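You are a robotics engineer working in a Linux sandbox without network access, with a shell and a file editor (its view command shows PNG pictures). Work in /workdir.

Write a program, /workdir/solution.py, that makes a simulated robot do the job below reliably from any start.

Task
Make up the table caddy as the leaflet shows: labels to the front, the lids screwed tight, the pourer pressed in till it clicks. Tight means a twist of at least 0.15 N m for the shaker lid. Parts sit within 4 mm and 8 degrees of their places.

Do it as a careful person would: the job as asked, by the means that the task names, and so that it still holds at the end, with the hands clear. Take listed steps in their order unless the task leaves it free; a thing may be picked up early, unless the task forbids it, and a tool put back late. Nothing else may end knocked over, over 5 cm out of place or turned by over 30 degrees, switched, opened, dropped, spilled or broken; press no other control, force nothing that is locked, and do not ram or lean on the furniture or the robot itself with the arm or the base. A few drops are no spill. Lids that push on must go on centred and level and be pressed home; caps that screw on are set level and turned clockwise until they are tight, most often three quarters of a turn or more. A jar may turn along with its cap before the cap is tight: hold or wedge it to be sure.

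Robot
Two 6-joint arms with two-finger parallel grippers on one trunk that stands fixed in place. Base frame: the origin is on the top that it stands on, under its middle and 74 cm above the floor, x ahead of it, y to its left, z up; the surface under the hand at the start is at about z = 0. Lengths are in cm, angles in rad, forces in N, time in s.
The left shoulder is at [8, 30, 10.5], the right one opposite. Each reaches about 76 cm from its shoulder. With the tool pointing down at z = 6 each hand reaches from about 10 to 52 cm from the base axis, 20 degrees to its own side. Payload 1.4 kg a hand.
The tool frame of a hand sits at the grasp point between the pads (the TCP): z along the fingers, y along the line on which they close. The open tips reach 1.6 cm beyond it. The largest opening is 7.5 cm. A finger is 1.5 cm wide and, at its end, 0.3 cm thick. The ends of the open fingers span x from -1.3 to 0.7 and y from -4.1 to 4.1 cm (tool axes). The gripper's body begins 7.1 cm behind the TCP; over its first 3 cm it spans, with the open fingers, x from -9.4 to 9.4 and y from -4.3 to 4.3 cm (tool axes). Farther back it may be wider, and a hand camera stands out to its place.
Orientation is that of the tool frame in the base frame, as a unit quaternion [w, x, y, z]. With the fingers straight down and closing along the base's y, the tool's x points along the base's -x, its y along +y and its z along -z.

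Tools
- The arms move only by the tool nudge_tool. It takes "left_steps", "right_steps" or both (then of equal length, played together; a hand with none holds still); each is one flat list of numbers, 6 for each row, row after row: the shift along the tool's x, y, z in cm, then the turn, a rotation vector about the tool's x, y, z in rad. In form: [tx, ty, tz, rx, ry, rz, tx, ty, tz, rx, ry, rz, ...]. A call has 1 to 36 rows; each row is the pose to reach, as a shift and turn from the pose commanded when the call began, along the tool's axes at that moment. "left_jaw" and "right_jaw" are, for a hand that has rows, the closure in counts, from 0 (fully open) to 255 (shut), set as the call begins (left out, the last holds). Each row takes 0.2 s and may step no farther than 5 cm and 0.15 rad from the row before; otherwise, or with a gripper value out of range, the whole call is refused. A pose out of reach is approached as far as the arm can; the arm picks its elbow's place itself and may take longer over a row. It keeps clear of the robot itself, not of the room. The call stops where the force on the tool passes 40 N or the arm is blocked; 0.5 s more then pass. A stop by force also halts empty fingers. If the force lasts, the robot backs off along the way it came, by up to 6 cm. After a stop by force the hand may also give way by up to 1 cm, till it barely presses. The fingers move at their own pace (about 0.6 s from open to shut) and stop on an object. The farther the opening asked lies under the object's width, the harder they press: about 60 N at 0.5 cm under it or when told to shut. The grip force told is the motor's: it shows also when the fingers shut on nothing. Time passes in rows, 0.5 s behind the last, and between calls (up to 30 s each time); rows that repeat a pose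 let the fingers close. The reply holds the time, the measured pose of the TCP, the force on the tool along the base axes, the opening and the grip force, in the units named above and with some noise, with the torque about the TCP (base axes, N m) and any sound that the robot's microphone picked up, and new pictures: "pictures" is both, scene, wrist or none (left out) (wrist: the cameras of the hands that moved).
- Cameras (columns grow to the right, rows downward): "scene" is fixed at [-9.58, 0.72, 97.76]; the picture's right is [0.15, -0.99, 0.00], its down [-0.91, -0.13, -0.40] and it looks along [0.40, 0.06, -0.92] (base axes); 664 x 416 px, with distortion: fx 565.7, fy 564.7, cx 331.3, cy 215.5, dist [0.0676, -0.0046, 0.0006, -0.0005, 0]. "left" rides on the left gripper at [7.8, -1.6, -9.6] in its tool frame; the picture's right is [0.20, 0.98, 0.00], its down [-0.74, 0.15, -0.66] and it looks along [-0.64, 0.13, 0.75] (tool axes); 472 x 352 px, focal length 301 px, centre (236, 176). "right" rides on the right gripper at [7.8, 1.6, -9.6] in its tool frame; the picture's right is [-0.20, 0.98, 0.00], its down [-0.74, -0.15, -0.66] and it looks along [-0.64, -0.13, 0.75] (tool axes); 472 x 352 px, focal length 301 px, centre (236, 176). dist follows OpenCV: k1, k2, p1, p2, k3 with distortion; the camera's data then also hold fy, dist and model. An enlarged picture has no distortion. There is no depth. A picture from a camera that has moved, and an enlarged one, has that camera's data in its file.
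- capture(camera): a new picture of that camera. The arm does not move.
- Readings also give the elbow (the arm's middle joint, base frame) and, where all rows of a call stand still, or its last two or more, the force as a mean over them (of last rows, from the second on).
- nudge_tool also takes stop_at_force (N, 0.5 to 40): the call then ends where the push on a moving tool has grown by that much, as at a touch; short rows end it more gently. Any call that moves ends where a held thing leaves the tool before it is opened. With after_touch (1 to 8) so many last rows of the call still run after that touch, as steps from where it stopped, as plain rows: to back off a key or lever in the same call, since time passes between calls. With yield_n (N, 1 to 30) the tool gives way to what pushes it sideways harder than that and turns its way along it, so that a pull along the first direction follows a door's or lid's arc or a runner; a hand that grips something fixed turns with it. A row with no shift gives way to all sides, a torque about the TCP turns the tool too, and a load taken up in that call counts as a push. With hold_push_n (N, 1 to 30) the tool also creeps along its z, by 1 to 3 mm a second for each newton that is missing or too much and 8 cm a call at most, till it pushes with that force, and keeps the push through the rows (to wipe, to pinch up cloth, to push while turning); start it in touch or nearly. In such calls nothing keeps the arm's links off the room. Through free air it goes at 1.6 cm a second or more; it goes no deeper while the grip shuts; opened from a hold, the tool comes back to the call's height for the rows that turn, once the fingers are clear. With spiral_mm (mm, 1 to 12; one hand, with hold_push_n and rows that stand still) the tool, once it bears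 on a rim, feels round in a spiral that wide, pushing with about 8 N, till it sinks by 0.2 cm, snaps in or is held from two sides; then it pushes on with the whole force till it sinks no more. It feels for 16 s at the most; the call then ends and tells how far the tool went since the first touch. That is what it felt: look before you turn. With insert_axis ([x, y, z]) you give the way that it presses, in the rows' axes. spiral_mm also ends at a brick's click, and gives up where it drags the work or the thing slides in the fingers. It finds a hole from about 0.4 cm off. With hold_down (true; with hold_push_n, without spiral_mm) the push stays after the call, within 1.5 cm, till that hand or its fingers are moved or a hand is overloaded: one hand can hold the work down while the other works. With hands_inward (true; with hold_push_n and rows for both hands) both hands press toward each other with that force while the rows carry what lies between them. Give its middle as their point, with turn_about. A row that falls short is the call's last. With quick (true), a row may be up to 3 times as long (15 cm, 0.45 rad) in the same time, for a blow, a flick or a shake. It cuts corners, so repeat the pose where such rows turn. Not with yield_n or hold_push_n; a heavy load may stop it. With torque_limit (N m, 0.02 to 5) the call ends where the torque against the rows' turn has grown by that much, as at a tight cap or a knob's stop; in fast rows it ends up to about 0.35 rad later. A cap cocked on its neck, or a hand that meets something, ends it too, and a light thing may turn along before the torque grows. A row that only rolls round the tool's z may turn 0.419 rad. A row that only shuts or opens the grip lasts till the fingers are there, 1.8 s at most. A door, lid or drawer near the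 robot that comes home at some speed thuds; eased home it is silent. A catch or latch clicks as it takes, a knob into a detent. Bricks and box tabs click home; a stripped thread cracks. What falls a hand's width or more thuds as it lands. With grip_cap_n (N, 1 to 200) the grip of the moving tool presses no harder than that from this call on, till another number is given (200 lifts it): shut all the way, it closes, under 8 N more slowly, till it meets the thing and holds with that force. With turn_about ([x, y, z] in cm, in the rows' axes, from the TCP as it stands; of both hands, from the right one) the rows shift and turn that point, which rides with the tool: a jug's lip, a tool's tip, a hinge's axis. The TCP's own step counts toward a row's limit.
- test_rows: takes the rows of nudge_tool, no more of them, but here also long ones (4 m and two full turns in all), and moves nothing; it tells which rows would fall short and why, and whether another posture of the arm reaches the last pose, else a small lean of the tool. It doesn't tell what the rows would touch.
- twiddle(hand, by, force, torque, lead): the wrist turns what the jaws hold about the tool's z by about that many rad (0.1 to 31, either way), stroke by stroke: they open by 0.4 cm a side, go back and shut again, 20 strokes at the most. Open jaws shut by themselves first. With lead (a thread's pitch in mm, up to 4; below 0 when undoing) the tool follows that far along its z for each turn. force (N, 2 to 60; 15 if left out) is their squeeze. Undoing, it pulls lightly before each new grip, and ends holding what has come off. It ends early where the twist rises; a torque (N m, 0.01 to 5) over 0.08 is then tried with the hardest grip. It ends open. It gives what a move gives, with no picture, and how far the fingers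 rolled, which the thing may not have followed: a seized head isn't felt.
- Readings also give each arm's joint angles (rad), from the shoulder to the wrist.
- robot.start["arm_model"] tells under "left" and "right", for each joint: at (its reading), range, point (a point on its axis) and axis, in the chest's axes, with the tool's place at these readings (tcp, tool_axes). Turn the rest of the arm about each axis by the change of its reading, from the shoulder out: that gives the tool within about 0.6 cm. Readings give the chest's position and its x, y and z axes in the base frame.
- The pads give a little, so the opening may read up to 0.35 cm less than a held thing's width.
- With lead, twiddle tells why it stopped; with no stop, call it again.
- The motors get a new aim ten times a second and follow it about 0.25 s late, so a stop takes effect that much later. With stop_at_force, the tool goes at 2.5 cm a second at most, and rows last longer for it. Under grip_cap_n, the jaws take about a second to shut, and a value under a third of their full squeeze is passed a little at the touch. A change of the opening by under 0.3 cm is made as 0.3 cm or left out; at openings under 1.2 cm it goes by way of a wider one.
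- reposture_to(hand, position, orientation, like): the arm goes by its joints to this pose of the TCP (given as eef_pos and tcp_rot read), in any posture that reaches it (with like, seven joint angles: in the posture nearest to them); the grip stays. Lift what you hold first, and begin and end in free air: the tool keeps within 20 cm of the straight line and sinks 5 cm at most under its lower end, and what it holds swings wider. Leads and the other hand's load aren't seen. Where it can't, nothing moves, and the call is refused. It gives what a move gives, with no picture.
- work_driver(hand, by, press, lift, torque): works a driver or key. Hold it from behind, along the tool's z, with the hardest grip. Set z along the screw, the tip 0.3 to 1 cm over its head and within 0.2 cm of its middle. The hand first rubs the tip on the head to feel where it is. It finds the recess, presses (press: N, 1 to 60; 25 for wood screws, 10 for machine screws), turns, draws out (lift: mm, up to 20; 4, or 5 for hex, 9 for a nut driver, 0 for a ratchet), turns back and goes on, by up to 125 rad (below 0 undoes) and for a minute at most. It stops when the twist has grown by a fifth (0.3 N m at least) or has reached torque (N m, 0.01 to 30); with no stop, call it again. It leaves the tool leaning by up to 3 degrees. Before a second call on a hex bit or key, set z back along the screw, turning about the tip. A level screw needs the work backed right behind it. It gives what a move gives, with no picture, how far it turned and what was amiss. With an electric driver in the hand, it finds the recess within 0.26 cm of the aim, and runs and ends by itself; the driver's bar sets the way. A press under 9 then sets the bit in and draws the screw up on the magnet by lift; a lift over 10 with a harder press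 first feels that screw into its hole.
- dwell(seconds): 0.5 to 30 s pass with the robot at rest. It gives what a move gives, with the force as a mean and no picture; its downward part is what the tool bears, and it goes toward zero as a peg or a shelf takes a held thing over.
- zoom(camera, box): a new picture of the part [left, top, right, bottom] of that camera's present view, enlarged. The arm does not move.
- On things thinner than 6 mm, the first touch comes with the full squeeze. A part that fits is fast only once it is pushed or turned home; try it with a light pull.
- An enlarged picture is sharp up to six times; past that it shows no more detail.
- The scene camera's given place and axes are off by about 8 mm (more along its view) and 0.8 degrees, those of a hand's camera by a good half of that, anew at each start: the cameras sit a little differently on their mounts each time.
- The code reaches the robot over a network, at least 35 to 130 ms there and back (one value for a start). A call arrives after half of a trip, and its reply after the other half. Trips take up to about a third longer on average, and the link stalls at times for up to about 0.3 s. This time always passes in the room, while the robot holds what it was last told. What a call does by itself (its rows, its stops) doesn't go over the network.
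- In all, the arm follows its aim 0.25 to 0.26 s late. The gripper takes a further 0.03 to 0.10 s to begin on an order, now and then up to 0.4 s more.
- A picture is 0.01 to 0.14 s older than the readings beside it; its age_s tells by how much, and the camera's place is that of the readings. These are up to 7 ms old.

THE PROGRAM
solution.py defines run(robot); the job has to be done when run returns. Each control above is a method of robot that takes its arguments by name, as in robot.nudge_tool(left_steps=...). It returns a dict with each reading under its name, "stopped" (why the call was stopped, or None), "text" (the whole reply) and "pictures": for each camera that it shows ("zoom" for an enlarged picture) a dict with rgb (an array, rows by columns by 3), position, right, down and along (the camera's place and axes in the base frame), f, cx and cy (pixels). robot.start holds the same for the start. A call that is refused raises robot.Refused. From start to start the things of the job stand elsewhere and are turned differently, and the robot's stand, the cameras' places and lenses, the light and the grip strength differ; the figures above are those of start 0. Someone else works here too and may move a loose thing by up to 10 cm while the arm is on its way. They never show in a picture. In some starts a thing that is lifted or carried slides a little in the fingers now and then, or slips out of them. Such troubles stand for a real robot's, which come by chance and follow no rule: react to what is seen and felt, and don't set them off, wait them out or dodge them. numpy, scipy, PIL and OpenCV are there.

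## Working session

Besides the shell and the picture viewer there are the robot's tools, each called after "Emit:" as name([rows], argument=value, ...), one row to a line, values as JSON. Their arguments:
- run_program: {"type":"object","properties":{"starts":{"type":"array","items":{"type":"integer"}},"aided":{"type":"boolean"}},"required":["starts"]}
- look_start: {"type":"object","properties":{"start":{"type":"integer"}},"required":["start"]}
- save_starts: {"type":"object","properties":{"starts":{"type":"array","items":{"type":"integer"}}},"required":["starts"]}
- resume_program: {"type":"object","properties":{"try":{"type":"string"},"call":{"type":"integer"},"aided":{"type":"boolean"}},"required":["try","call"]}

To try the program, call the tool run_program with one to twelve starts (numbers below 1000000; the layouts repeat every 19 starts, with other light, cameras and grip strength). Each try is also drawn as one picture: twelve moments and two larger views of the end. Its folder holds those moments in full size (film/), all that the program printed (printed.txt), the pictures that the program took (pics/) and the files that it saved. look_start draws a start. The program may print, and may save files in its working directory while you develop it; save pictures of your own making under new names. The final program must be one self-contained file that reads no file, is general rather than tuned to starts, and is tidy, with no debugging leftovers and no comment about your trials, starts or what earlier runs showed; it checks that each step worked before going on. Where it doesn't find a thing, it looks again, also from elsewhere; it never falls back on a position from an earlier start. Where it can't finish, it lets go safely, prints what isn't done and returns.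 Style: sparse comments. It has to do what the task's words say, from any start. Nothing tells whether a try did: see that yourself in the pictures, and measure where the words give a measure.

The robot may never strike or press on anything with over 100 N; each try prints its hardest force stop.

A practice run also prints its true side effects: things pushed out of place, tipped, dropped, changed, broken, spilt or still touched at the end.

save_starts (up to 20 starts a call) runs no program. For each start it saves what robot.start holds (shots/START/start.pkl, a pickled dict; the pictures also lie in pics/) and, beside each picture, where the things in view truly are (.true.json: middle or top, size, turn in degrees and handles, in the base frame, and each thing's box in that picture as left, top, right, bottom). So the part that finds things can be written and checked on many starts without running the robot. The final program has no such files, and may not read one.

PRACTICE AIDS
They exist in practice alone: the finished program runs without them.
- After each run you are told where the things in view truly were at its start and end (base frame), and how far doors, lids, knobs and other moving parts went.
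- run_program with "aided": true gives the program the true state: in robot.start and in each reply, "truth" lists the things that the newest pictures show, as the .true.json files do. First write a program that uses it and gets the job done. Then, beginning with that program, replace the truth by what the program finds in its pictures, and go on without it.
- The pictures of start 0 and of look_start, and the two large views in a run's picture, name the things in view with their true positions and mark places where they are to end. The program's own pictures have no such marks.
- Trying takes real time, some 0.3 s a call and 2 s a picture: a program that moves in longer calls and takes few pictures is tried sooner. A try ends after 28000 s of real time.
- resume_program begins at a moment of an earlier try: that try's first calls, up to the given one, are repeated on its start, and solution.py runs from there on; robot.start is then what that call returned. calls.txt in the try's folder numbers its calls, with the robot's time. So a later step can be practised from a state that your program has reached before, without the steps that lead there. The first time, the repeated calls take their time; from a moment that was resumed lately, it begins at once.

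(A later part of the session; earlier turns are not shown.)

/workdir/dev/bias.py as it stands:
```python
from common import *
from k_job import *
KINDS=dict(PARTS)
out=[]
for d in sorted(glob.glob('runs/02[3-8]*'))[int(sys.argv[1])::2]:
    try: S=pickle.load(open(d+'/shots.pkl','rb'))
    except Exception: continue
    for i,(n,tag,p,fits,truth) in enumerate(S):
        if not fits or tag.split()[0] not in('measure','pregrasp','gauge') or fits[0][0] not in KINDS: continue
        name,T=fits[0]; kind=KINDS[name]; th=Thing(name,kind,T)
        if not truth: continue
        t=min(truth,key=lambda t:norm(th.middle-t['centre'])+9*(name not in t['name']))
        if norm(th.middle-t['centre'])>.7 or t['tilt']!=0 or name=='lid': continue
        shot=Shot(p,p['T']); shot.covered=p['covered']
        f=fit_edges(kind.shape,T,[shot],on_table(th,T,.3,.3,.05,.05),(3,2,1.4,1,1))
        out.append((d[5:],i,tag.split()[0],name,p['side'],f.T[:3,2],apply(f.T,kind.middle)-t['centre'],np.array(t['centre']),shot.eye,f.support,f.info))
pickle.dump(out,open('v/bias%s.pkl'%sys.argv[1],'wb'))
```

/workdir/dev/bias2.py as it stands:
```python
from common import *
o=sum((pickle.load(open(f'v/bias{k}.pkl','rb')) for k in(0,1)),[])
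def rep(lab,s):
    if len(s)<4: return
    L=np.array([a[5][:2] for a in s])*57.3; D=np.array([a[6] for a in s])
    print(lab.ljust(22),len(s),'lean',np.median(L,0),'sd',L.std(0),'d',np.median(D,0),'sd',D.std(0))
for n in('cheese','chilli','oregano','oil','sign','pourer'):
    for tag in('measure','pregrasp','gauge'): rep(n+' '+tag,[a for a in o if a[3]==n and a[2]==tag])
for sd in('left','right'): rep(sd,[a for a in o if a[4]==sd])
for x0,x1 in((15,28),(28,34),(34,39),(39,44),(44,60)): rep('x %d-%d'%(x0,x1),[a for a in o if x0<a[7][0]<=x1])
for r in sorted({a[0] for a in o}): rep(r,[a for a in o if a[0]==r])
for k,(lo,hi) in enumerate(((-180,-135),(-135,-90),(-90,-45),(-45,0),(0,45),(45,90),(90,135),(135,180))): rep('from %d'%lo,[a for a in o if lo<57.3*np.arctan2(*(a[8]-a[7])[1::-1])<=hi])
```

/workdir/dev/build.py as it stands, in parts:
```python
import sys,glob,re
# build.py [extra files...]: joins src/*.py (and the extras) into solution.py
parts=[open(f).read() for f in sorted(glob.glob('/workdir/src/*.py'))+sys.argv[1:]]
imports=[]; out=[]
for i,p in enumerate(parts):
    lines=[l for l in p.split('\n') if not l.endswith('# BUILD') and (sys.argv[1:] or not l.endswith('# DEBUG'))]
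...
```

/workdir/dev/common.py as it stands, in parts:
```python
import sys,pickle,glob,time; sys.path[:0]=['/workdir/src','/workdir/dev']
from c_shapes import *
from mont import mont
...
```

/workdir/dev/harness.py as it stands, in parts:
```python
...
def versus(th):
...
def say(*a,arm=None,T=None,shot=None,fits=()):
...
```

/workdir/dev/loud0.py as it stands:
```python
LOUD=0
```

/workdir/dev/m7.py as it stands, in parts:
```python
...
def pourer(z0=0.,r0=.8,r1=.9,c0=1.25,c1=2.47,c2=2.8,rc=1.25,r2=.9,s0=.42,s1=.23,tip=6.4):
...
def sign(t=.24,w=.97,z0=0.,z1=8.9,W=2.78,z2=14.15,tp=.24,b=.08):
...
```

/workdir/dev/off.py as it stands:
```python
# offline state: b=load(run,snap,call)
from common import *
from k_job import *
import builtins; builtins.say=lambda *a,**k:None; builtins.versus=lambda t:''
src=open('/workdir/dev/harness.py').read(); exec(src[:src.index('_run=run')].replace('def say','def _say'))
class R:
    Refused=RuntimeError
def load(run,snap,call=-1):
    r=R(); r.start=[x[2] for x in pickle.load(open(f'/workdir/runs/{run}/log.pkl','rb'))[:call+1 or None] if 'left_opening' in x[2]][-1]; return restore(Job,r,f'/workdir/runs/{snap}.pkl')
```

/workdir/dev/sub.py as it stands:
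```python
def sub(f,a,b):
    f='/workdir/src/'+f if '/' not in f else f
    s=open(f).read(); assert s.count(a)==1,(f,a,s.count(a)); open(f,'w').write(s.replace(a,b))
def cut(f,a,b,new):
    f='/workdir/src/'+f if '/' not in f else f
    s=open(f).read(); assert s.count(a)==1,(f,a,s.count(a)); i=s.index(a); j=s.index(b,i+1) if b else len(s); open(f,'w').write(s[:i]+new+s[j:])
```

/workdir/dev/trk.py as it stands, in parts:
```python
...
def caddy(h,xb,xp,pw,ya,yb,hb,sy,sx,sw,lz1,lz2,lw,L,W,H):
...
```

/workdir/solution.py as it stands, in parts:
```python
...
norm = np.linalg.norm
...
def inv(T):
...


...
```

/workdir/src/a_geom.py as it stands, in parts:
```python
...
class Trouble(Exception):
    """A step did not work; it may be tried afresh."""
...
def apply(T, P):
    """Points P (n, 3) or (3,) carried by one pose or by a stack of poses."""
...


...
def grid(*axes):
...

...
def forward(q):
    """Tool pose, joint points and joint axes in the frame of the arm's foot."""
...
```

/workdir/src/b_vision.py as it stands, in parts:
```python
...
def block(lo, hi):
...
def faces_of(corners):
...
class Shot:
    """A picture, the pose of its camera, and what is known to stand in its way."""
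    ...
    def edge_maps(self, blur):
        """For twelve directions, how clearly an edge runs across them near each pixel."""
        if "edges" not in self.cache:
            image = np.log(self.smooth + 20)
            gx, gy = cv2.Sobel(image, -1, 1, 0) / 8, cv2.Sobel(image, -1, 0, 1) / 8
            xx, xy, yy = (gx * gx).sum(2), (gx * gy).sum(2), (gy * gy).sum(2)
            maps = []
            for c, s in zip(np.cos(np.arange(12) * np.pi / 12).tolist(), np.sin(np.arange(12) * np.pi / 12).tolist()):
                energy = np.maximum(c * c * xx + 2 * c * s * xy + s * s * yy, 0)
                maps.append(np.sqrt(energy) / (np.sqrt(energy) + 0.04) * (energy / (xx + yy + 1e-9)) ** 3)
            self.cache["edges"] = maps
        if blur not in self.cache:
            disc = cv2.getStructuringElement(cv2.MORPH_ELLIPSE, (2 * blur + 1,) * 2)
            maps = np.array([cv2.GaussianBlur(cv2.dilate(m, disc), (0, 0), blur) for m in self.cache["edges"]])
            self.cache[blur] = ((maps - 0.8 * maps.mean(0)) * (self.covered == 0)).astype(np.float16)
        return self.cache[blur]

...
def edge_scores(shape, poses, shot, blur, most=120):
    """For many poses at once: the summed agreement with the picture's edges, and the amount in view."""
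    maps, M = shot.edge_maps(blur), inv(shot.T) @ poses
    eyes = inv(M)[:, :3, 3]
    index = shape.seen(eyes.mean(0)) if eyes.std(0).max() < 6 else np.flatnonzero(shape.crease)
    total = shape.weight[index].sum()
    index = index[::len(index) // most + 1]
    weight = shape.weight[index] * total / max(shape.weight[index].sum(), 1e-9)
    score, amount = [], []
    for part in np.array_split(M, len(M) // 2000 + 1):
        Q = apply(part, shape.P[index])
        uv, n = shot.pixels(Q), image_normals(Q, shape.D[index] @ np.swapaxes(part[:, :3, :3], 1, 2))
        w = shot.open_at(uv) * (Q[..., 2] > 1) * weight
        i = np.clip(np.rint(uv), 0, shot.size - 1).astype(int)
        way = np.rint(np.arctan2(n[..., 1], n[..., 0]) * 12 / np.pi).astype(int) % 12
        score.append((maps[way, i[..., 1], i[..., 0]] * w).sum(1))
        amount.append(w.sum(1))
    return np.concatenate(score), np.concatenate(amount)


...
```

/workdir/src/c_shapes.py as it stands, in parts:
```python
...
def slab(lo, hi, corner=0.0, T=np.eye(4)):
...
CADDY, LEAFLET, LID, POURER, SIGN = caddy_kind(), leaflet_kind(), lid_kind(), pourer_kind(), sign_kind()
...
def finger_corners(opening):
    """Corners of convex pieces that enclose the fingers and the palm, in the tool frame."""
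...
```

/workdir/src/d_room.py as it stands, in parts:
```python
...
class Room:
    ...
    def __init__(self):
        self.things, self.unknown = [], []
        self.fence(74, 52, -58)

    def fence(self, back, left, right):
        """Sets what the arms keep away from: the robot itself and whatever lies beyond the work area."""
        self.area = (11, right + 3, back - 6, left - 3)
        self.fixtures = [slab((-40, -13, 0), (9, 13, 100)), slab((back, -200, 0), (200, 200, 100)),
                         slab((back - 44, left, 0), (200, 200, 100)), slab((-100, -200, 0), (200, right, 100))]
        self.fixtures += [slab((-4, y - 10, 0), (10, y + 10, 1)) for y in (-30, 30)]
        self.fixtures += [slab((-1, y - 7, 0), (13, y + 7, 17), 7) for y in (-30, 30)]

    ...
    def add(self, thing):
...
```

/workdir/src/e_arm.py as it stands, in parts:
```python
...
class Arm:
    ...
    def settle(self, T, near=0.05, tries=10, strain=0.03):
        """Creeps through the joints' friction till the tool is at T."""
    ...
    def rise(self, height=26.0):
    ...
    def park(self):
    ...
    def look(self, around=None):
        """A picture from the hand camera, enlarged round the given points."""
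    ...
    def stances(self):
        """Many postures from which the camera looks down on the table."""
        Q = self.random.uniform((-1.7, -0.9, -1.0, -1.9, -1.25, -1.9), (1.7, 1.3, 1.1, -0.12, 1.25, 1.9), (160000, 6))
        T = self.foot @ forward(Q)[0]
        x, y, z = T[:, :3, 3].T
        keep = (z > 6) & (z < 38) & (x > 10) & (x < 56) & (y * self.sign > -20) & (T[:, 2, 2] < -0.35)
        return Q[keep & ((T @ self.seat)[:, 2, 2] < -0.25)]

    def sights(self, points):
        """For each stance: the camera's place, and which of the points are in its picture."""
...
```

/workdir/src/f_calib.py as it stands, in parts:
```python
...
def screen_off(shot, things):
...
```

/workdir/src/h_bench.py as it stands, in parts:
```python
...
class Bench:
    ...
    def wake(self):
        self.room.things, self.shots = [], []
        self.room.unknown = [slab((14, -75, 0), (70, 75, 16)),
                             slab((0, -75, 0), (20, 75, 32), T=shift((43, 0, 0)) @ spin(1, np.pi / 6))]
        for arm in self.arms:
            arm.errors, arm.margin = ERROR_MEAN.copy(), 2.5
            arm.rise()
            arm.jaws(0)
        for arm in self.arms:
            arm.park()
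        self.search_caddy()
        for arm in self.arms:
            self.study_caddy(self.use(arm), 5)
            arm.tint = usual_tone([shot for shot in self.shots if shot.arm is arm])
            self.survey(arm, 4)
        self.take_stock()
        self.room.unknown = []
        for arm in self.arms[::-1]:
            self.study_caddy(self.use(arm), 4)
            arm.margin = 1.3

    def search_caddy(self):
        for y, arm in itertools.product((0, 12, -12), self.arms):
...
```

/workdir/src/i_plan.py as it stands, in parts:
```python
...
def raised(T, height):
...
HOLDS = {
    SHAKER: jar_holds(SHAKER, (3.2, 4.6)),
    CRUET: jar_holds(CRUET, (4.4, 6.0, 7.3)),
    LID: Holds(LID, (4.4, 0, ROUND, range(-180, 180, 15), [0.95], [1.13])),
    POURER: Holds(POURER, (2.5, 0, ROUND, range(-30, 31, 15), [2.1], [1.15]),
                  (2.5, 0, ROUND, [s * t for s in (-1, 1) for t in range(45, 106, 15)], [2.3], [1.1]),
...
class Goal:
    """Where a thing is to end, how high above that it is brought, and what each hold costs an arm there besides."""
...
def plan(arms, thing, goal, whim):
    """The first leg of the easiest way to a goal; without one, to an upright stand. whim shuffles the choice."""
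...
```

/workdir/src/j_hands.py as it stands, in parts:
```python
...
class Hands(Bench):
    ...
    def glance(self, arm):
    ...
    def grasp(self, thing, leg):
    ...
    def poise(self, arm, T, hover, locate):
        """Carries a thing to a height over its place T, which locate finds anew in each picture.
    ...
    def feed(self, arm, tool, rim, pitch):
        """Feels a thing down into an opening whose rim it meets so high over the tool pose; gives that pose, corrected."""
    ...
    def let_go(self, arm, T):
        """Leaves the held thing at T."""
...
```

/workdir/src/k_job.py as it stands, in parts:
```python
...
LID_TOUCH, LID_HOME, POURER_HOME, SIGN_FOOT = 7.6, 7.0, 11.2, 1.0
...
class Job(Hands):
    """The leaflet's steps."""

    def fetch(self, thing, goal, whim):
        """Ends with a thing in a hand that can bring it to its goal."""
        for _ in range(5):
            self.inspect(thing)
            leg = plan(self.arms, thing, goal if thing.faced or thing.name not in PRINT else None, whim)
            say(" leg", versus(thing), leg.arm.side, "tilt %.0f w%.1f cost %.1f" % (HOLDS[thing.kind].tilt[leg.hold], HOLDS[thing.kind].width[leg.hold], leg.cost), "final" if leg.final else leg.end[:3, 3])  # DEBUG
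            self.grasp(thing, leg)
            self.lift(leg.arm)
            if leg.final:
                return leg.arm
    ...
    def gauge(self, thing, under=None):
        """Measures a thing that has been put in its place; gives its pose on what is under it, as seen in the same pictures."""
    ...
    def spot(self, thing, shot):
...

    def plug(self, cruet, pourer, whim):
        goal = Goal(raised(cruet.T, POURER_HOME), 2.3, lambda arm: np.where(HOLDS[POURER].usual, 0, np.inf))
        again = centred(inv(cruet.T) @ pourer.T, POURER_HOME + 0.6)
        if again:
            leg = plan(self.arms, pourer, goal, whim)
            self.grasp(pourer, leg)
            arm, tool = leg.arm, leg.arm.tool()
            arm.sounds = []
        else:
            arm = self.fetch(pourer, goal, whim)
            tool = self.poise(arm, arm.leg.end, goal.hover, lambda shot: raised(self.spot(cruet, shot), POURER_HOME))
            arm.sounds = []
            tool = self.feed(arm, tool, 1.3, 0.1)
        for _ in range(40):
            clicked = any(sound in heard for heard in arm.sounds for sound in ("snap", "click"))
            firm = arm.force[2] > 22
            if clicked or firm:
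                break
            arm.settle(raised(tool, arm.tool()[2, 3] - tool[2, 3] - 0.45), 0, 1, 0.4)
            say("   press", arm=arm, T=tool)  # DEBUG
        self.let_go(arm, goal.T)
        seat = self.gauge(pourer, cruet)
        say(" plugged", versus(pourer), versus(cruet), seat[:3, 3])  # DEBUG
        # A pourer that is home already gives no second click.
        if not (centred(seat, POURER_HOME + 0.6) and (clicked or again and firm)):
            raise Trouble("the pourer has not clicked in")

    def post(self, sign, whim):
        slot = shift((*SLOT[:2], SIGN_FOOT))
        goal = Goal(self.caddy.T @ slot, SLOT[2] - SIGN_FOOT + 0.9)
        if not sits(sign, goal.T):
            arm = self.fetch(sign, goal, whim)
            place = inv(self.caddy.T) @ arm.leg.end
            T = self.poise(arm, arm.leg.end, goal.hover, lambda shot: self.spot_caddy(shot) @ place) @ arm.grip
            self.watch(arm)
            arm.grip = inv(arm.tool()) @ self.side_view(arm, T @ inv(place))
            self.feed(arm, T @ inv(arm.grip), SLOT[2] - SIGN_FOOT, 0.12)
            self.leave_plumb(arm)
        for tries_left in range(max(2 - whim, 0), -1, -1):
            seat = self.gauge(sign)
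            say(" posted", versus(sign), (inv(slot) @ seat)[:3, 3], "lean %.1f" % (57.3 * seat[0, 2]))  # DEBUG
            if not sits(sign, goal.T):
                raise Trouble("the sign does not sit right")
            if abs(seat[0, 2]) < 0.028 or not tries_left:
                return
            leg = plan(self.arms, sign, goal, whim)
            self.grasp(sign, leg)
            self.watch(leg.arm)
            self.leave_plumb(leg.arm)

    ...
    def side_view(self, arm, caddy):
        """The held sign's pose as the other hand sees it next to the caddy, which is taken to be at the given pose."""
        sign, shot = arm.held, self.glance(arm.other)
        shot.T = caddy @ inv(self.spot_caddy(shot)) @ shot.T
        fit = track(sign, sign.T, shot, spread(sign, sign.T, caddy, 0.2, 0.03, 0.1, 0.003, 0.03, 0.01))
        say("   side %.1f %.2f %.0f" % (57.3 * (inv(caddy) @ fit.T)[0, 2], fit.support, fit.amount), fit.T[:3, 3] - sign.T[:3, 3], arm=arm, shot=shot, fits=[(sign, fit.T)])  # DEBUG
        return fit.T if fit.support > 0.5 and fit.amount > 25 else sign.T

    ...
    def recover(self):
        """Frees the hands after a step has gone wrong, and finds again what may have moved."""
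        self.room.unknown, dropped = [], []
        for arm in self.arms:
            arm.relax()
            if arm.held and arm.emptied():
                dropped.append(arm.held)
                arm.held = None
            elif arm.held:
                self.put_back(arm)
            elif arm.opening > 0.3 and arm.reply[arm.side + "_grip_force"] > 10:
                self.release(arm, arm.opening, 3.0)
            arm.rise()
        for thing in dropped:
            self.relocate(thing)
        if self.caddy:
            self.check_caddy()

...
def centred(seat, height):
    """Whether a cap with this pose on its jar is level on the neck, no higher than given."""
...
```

```bash
cd /workdir; export OMP_NUM_THREADS=1; cat > /tmp/e.py <<'EOF'
import sys; sys.path.insert(0,'dev')
from sub import *
cut('k_job.py','    def plug(self, cruet, pourer, whim):','    def post(self, sign, whim):','''    def plug(self, cruet, pourer, whim):
        holds, home = HOLDS[POURER], raised(cruet.T, POURER_HOME)
        # The wrist gives way too much to press with a hold from the side.
        sideways = np.abs(holds.tilt) > 30
        goal = Goal(home, 2.3, lambda arm: np.where(holds.usual, 4.0 * sideways, np.inf))
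        if not centred(inv(cruet.T) @ pourer.T, POURER_HOME + 0.6):
            arm = self.fetch(pourer, goal, whim)
            arm.sounds = []
            tool = self.poise(arm, arm.leg.end, goal.hover, lambda shot: raised(self.spot(cruet, shot), POURER_HOME))
            self.feed(arm, tool, 1.3, 0.1)
            if sideways[arm.leg.hold]:
                self.let_go(arm, home)
                if not centred(self.gauge(pourer, cruet), POURER_HOME + 0.6):
                    raise Trouble("the pourer is not in the neck")
        if not any(arm.held for arm in self.arms):
            self.grasp(pourer, plan(self.arms, pourer, goal, whim))
        arm = next(arm for arm in self.arms if arm.held)
        clicked, firm = self.press(arm)
        self.let_go(arm, home)
        # A pourer that is home already gives no second click.
        done, self.pressed = clicked or (firm and self.pressed), clicked or firm
        seat = self.gauge(pourer, cruet)
        say(" plugged", versus(pourer), versus(cruet), seat[:3, 3])  # DEBUG
        if not (done and centred(seat, POURER_HOME + 0.6)):
            raise Trouble("the pourer has not clicked in")

    def press(self, arm):
        """Pushes the held thing straight down, harder and harder; tells if it clicked, and if it took the full push."""
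        tool, arm.sounds = arm.tool(), []
        for _ in range(40):
            arm.settle(raised(tool, arm.tool()[2, 3] - tool[2, 3] - 0.45), 0, 1, 0.4)
            say("   press", arm=arm, T=tool)  # DEBUG
            clicked, firm = any("snap" in heard or "click" in heard for heard in arm.sounds), arm.force[2] > 22
            if clicked or firm:
                break
        return clicked, firm

''')
sub('k_job.py','''            arm.sounds = []
            tool = self.poise(arm, arm.leg.end, goal.hover, lambda shot: raised(self.spot(cruet''','''            tool = self.poise(arm, arm.leg.end, goal.hover, lambda shot: raised(self.spot(cruet''')
sub('k_job.py','''    """The leaflet's steps."""
''','''    """The leaflet's steps."""

    pressed = False
''')
sub('k_job.py','''        sign, shot = arm.held, self.glance(arm.other)
''','''        sign = arm.held
        shot = screen_off(arm.other.look(np.r_[sign.corners, apply(caddy, block((-1, -4, 3), (5, 4, 3)))]), self.room.things)
        shot.screens += [(arm, arm.tool(), faces_of(piece)) for piece in finger_corners(arm.opening + 0.2)]
''')
EOF
python /tmp/e.py; cat > dev/mem.py <<'EOF'
import resource
def mb(t): print(t,resource.getrusage(0).ru_maxrss//1024,flush=True)
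mb('0')
from common import *
mb('shapes')
from k_job import *
mb('holds')
from off import *
b=load('028_start36','028_start36/snap_wake',71); mb('load'); a=b.arms[0]; print(len(a.postures))
p=grid(np.arange(16, 62, 5), np.arange(8, 56, 5), [3]); e,s=a.sights(p); mb('sights'); w=norm(e[:, None] - p, axis=2); mb('w')
t=b.room['oregano']; t.faced=True
l=plan(b.arms,t,None,0); mb('plan')
l=plan(b.arms,b.room['pourer'],Goal(raised(b.caddy.T,12),2),0); mb('plan')
l=plan(b.arms,b.room['lid'],Goal(raised(b.caddy.T,12),2,lambda a:99),0); mb('plan')
EOF
python dev/mem.py
```

```text
0 10
shapes 80
holds 96
load 299
15483
sights 299
w 299
plan 299
plan 299
plan 299
```

```bash
cd /workdir; export OMP_NUM_THREADS=1; cat > /tmp/e.py <<'EOF'
import sys; sys.path.insert(0,'dev')
from sub import *
sub('b_vision.py','"""For twelve directions, how clearly an edge runs across them near each pixel."""','"""For twelve directions, how clearly an edge runs across them near each pixel, up to 127."""')
sub('b_vision.py','maps.append(np.sqrt(energy) / (np.sqrt(energy) + 0.04) * (energy / (xx + yy + 1e-9)) ** 3)','''clarity = np.sqrt(energy) / (np.sqrt(energy) + 0.04) * (energy / (xx + yy + 1e-9)) ** 3
                maps.append(np.uint8(np.rint(127 * clarity)))''')
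sub('b_vision.py','self.cache[blur] = ((maps - 0.8 * maps.mean(0)) * (self.covered == 0)).astype(np.float16)','self.cache[blur] = (maps.view(np.int8) - np.int8(np.rint(0.8 * maps.mean(0)))) * (self.covered == 0)')
sub('b_vision.py','score.append((maps[way, i[..., 1], i[..., 0]] * w).sum(1))','score.append((maps[way, i[..., 1], i[..., 0]] * w).sum(1) / 127)')
sub('e_arm.py','T = self.foot @ forward(Q)[0]\n        x, y, z','T = np.concatenate([self.foot @ forward(part)[0] for part in np.split(Q, 16)])\n        x, y, z')
sub('h_bench.py','''            arm.margin = 1.3
''','''            arm.margin = 1.3
        self.shots = []
''')
EOF
python /tmp/e.py; python dev/mem.py; cat > /tmp/t.py <<'EOF'
import sys; sys.path.insert(0,'/workdir/dev')
from common import *
S=pickle.load(open('runs/028_start36/shots.pkl','rb')); p=S[3][2]; s=Shot(p,p['T']); m=s.edge_maps(2); print(m.dtype,m.min(),m.max(),m.nbytes)
EOF
python /tmp/t.py; python dev/build.py dev/loud0.py dev/harness.py; python -c "import solution" && echo ok
```

```text
0 10
shapes 80
holds 96
load 167
15483
sights 212
w 212
plan 212
plan 212
plan 212
int8 -45 80 1993728
ok
```

```bash
cd /workdir; python - <<'EOF'
import json,glob
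import numpy as np
names=set()
for k in range(19):
    T={}
    for f in glob.glob(f'shots/{k}/pics/*.true.json'):
        d=json.load(open(f)); d=d if isinstance(d,list) else d.get('things',d)
        for t in d: T[t['name']]=t; names.add(t['name'])
    c=T.get('table caddy'); n=T.get('napkin')
    print(k,c and c['centre'],n and c and (np.array(n['centre'])-c['centre']).round(1), n and {a:b for a,b in n.items() if a not in('name','centre','box')} if k<2 else '')
print(names)
EOF
```

```text
0 [32.7, 3.0, 2.5] [ -1.5 -55.1  -0.9] {'corners': [[19.9, -52.9, 0.5], [34.9, -62.4, 1.3], [41.0, -39.5, 0.1], [24.4, -39.2, 1.3]], 'top_z': 5.5, 'own_corners': [[35.2, -55.3, 0.1], [30.0, -61.2, 1.6], [20.8, -49.1, 0.1], [41.0, -39.5, 0.1]], 'lies_open': 0.34}
1 [37.7, -2.0, 2.5] [ -1.5 -55.1  -0.9] {'corners': [[24.9, -57.9, 0.5], [39.9, -67.4, 1.3], [46.0, -44.5, 0.1], [29.4, -44.2, 1.3]], 'top_z': 5.5, 'own_corners': [[40.2, -60.3, 0.1], [35.0, -66.2, 1.6], [25.8, -54.1, 0.1], [46.0, -44.5, 0.1]], 'lies_open': 0.34}
2 None None 
3 [32.7, 8.0, 2.5] [ -1.5 -55.1  -0.9] 
4 [32.7, 8.0, 2.5] [ -1.5 -55.1  -0.9] 
5 [37.7, -2.0, 2.5] [ -1.5 -55.1  -0.9] 
6 [32.7, -2.0, 2.5] [ -1.5 -55.1  -0.9] 
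7 [37.7, -2.0, 2.5] [ -1.5 -55.1  -0.9] 
8 [37.7, 8.0, 2.5] [ -1.5 -55.1  -0.9] 
9 [37.7, 8.0, 2.5] [ -1.5 -55.1  -0.9] 
10 [37.7, 3.0, 2.5] [ -1.5 -55.1  -0.9] 
11 [37.7, -2.0, 2.5] [ -1.6 -55.5  -1.1] 
12 [37.7, 3.0, 2.5] [ -1.5 -55.1  -0.9] 
13 [37.7, 18.0, 2.5] [ -1.5 -55.1  -0.9] 
14 [37.7, 18.0, 2.5] [ -1.5 -55.1  -0.9] 
15 [37.7, -12.0, 2.5] [ -1.5 -55.1  -0.9] 
16 [37.7, 13.0, 2.5] [ -1.5 -55.1  -0.9] 
17 [37.7, -2.0, 2.5] [ -1.5 -55.1  -0.9] 
18 [37.7, 8.0, 2.5] [ -1.5 -55.1  -0.9] 
{'breadbox lid', 'caddy leaflet', 'oil cruet', 'chilli shaker', 'oil pourer', 'table caddy', 'shaker lid', 'oregano shaker', 'white parts board', 'table number sign', 'sign rest', 'grey parts board', 'cheese shaker', 'napkin'}
```

View /workdir/runs/028_start35/film.png

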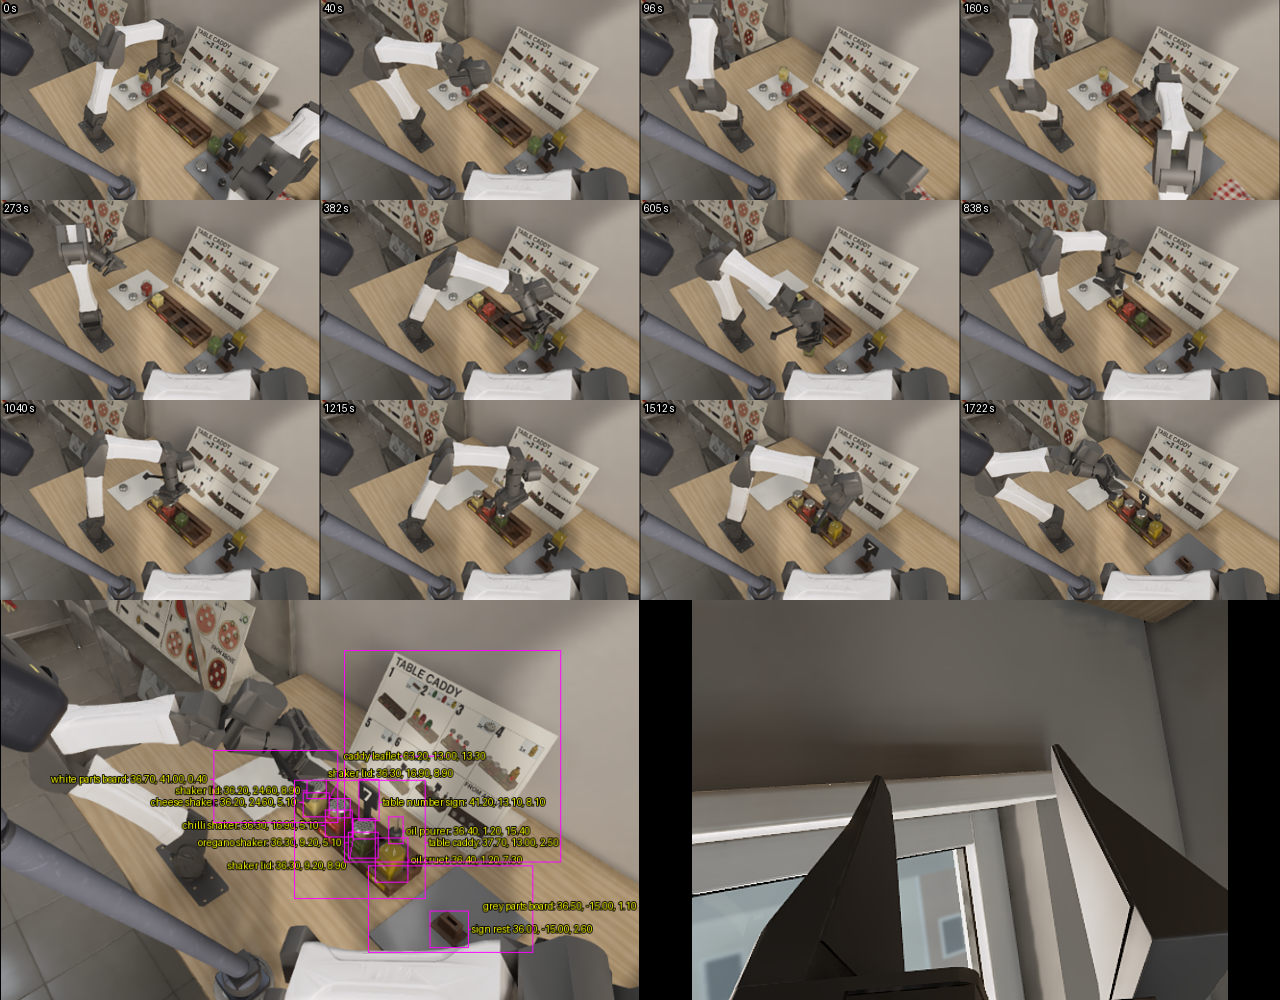

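```bash
cd /workdir; export OMP_NUM_THREADS=1; cat > /tmp/e.py <<'EOF'
import sys; sys.path.insert(0,'dev')
from sub import *
sub('d_room.py','''                         slab((back - 44, left, 0), (200, 200, 100)), slab((-100, -200, 0), (200, right, 100))]
''','''                         slab((back - 44, left, 0), (200, 200, 100)), slab((-100, -200, 0), (200, right, 100)),
                         slab((back - 50, -200, 0), (200, right + 29, 5.5))]
''')
sub('d_room.py','self.fence(74, 52, -58)','self.fence(74, 52, -64)') if 0 else None
sub('k_job.py','''            arm.held = None
            arm.rise()

''','''            arm.held = None
            arm.rise()
        for arm in self.arms:
            with contextlib.suppress(Trouble):
                arm.park()

''')
EOF
python /tmp/e.py; python dev/build.py dev/loud0.py dev/harness.py; python -c "import solution" && echo ok
```

```text
ok
```

Emit:
run_program(starts=[33,37,38,42], aided=true)

```text
start 33: the program ran to its end; ended at 1793 s after 947 calls; force stops 0; side effects: none; picture: runs/029_start33/film.png
truly, at the start (base frame, cm): cheese shaker middle [48.2, 44.3, 4.9], turned 115.0 degrees; chilli shaker middle [40.1, 50.7, 4.9], turned 140.0 degrees; oregano shaker middle [43.1, -2.3, 4.9], turned -54.0 degrees; oil cruet middle [40.7, -17.8, 7.1], turned -68.0 degrees; table number sign middle [36.2, -10.0, 8.4], turned -90.0 degrees; shaker lid middle [30.7, 41.8, 1.7], turned -90.0 degrees; shaker lid middle [30.7, 50.2, 1.7], turned -90.0 degrees; shaker lid middle [28.7, -5.5, 1.7], turned -90.0 degrees; oil pourer middle [29.2, -14.5, 4.1], turned -90.0 degrees; napkin middle [36.2, -37.1, 1.6], its own corners [[40.2, -40.3, 0.1], [35.0, -46.2, 1.6], [25.8, -34.1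, 0.1], [46.0, -24.5, 0.1]], 34% lying open; sign rest middle [36.2, -10.0, 2.6], turned -90.0 degrees; grey parts board middle [36.7, -10.0, 1.1], turned -90.0 degrees; white parts board middle [36.7, 46.0, 0.4], turned -90.0 degrees; table caddy middle [37.7, 18.0, 2.5], turned -90.0 degrees
truly, at the end (base frame, cm): cheese shaker middle [36.2, 29.6, 5.1], turned -90.0 degrees; chilli shaker middle [36.2, 22.0, 5.1], turned -90.0 degrees; oregano shaker middle [36.3, 14.1, 5.1], turned -91.0 degrees; oil cruet middle [36.4, 6.4, 7.3], turned -89.0 degrees; table number sign middle [41.5, 17.9, 8.1], turned -90.0 degrees; shaker lid middle [36.2, 29.6, 8.9], turned -40.0 degrees; shaker lid middle [36.3, 14.1, 8.9], turned -93.0 degrees; shaker lid middle [36.2, 22.0, 8.9], turned 89.0 degrees; oil pourer middle [36.4, 6.4, 15.4], turned -76.0 degrees; napkin middle [36.2, -37.1, 1.6], its own corners [[40.2, -40.3, 0.1], [35.0, -46.2, 1.6], [25.8, -34.1, 0.1], [46.0, -24.5, 0.1]], 34% lying open; white parts board middle [36.7, 46.0, 0.4], turned -90.0 degrees
trouble: the oregano is no longer where it was
trouble: the oregano does not sit right
trouble: the sign does not sit right
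the caddy is made up
calls 948 cpu 173 MB 488

start 37: the program ran to its end; ended at 1584 s after 727 calls; force stops 0; side effects: none; picture: runs/029_start37/film.png
truly, at the start (base frame, cm): cheese shaker middle [48.5, 27.8, 4.9], turned -111.0 degrees; chilli shaker middle [40.8, 46.5, 4.7], turned -42.0 degrees; oregano shaker middle [42.2, -13.5, 4.9], turned 33.0 degrees; oil cruet middle [57.1, -23.2, 3.0], turned 89.0 degrees; table number sign middle [34.6, -20.2, 8.4], turned -88.0 degrees; shaker lid middle [30.2, 31.4, 1.7], turned -88.0 degrees; shaker lid middle [31.5, 43.5, 1.7], turned -147.0 degrees; shaker lid middle [27.0, -16.0, 1.7], turned -88.0 degrees; oil pourer middle [26.5, -23.1, 2.0], turned -80.0 degrees; sign rest middle [34.6, -20.2, 2.6], turned -88.0 degrees; grey parts board middle [35.1, -20.2, 1.1], turned -88.0 degrees; white parts board middle [36.0, 35.9, 0.4], turned -88.0 degrees; napkin middle [36.2, -47.1, 1.6], its own corners [[40.2, -50.3, 0.1], [35.0, -56.2, 1.6], [25.8, -44.1, 0.1], [46.0, -34.5, 0.1]], 34% lying open; table caddy middle [37.7, 8.0, 2.5], turned -90.0 degrees; caddy leaflet middle [63.2, 8.0, 13.3], turned -90.0 degrees
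truly, at the end (base frame, cm): cheese shaker middle [36.3, 19.6, 5.1], turned -89.0 degrees; chilli shaker middle [36.2, 11.8, 5.1], turned -90.0 degrees; oregano shaker middle [36.3, 4.2, 5.1], turned -90.0 degrees; oil cruet middle [36.4, -3.7, 7.3], turned -90.0 degrees; table number sign middle [41.5, 7.9, 8.1], turned -90.0 degrees; shaker lid middle [36.3, 19.6, 8.9], turned 21.0 degrees; shaker lid middle [36.3, 4.2, 8.9], turned -153.0 degrees; shaker lid middle [36.2, 11.8, 8.9], turned 75.0 degrees; oil pourer middle [36.4, -3.7, 15.4], turned 147.0 degrees; napkin middle [36.2, -47.1, 1.6], its own corners [[40.2, -50.3, 0.1], [35.0, -56.2, 1.6], [25.8, -44.1, 0.1], [46.0, -34.5, 0.1]], 34% lying open; white parts board middle [36.0, 35.9, 0.4], turned -88.0 degrees; sign rest middle [34.7, -20.2, 2.6], turned -88.0 degrees; grey parts board middle [35.2, -20.2, 1.1], turned -88.0 degrees
trouble: the left arm was stopped on its way: out of reach
the caddy is made up
calls 728 cpu 168 MB 476

start 38: the program ran to its end; ended at 1359 s after 606 calls; force stops 0; side effects: none; picture: runs/029_start38/film.png
truly, at the start (base frame, cm): cheese shaker middle [36.9, 29.6, 4.9], turned 37.0 degrees; chilli shaker middle [18.9, 28.4, 4.9], turned -161.0 degrees; oregano shaker middle [36.6, -16.8, 4.9], turned 167.0 degrees; oil cruet middle [44.6, -26.4, 7.1], turned 28.0 degrees; table number sign middle [31.5, -25.0, 8.4], turned -90.0 degrees; shaker lid middle [24.0, 21.4, 1.6], turned 1.0 degrees; shaker lid middle [25.7, 35.2, 1.7], turned -90.0 degrees; shaker lid middle [23.7, -20.5, 1.7], turned -90.0 degrees; oil pourer middle [24.2, -29.5, 4.1], turned -90.0 degrees; white parts board middle [31.7, 31.0, 0.4], turned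 -90.0 degrees; sign rest middle [31.2, -25.0, 2.6], turned -90.0 degrees; grey parts board middle [31.7, -25.0, 1.1], turned -90.0 degrees; caddy leaflet middle [57.2, 15.5, 13.3], turned -91.0 degrees; napkin middle [31.2, -52.1, 1.6], its own corners [[35.2, -55.3, 0.1], [30.0, -61.2, 1.6], [20.8, -49.1, 0.1], [41.0, -39.5, 0.1]], 34% lying open; table caddy middle [32.7, 3.0, 2.5], turned -90.0 degrees
truly, at the end (base frame, cm): cheese shaker middle [31.2, 14.7, 5.1], turned -90.0 degrees; chilli shaker middle [31.3, 6.8, 5.1], turned -91.0 degrees; oregano shaker middle [31.2, -0.8, 5.1], turned -89.0 degrees; oil cruet middle [31.2, -8.6, 7.3], turned -90.0 degrees; table number sign middle [36.3, 3.1, 8.1], turned -90.0 degrees; shaker lid middle [31.2, 14.7, 8.9], turned 9.0 degrees; shaker lid middle [31.2, -0.8, 8.9], turned -35.0 degrees; shaker lid middle [31.3, 6.8, 8.9], turned 45.0 degrees; oil pourer middle [31.2, -8.6, 15.4], turned 0.0 degrees; napkin middle [31.2, -52.1, 1.6], its own corners [[35.2, -55.3, 0.1], [30.0, -61.2, 1.6], [20.8, -49.1, 0.1], [41.0, -39.5, 0.1]], 34% lying open; white parts board middle [31.7, 31.0, 0.4], turned -90.0 degrees; grey parts board middle [31.7, -25.0, 1.1], turned -90.0 degrees
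the caddy is made up
calls 607 cpu 116 MB 457

start 42: the program ran to its end; ended at 1434 s after 654 calls; force stops 0; side effects: none; picture: runs/029_start42/film.png
truly, at the start (base frame, cm): cheese shaker middle [41.0, 29.7, 4.9], turned 96.0 degrees; chilli shaker middle [34.8, 38.8, 4.9], turned 16.0 degrees; oregano shaker middle [36.4, -26.6, 4.9], turned 52.0 degrees; oil cruet middle [27.9, -13.6, 7.1], turned 173.0 degrees; table number sign middle [28.7, -20.9, 8.4], turned -94.0 degrees; shaker lid middle [26.0, 29.9, 1.7], turned 25.0 degrees; shaker lid middle [25.7, 40.2, 1.7], turned -90.0 degrees; shaker lid middle [19.8, -17.3, 1.7], turned -165.0 degrees; oil pourer middle [21.5, -24.9, 4.1], turned -94.0 degrees; white parts board middle [31.7, 36.0, 0.4], turned -90.0 degrees; sign rest middle [28.8, -20.8, 2.6], turned -94.0 degrees; grey parts board middle [29.3, -20.9, 1.1], turned -94.0 degrees; napkin middle [31.2, -47.1, 1.6], its own corners [[35.2, -50.3, 0.1], [30.0, -56.2, 1.6], [20.8, -44.1, 0.1], [41.0, -34.5, 0.1]], 34% lying open; table caddy middle [32.7, 8.0, 2.5], turned -90.0 degrees; caddy leaflet middle [55.9, 3.1, 13.3], turned -86.0 degrees
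truly, at the end (base frame, cm): cheese shaker middle [31.2, 19.8, 5.1], turned -91.0 degrees; chilli shaker middle [31.3, 12.0, 5.1], turned -90.0 degrees; oregano shaker middle [31.2, 4.2, 5.1], turned -91.0 degrees; oil cruet middle [31.3, -3.8, 7.3], turned -90.0 degrees; table number sign middle [36.3, 7.9, 8.1], turned -90.0 degrees; shaker lid middle [31.3, 12.0, 8.9], turned 3.0 degrees; shaker lid middle [31.2, 4.2, 8.9], turned -15.0 degrees; oil pourer middle [31.3, -3.8, 15.4], turned -140.0 degrees; napkin middle [31.2, -47.1, 1.6], its own corners [[35.2, -50.3, 0.1], [30.0, -56.2, 1.6], [20.8, -44.1, 0.1], [41.0, -34.5, 0.1]], 34% lying open; white parts board middle [31.7, 36.0, 0.4], turned -90.0 degrees; sign rest middle [28.6, -20.8, 2.6], turned -94.0 degrees; grey parts board middle [29.2, -20.9, 1.1], turned -94.0 degrees
trouble: the left arm was stopped on its way: stopped in row 6 (left hand): the held thing left the tool; the commanded pose is now the measured one
the caddy is made up
calls 655 cpu 132 MB 451
```

```bash
cd /workdir && ls runs | tail -20 && wc -l src/*.py
```

```text
024_start21
024_start24
024_start30
024_start31
025_start21
026_start21
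027_start25
027_start27
027_start28
027_start29
027_start32
027_start34
028_start28
028_start33
028_start35
028_start36
029_start33
029_start37
029_start38
029_start42
   164 src/a_geom.py
   282 src/b_vision.py
   178 src/c_shapes.py
   102 src/d_room.py
   335 src/e_arm.py
    66 src/f_calib.py
   236 src/g_sight.py
   218 src/h_bench.py
   153 src/i_plan.py
   163 src/j_hands.py
   307 src/k_job.py
  2204 total
```

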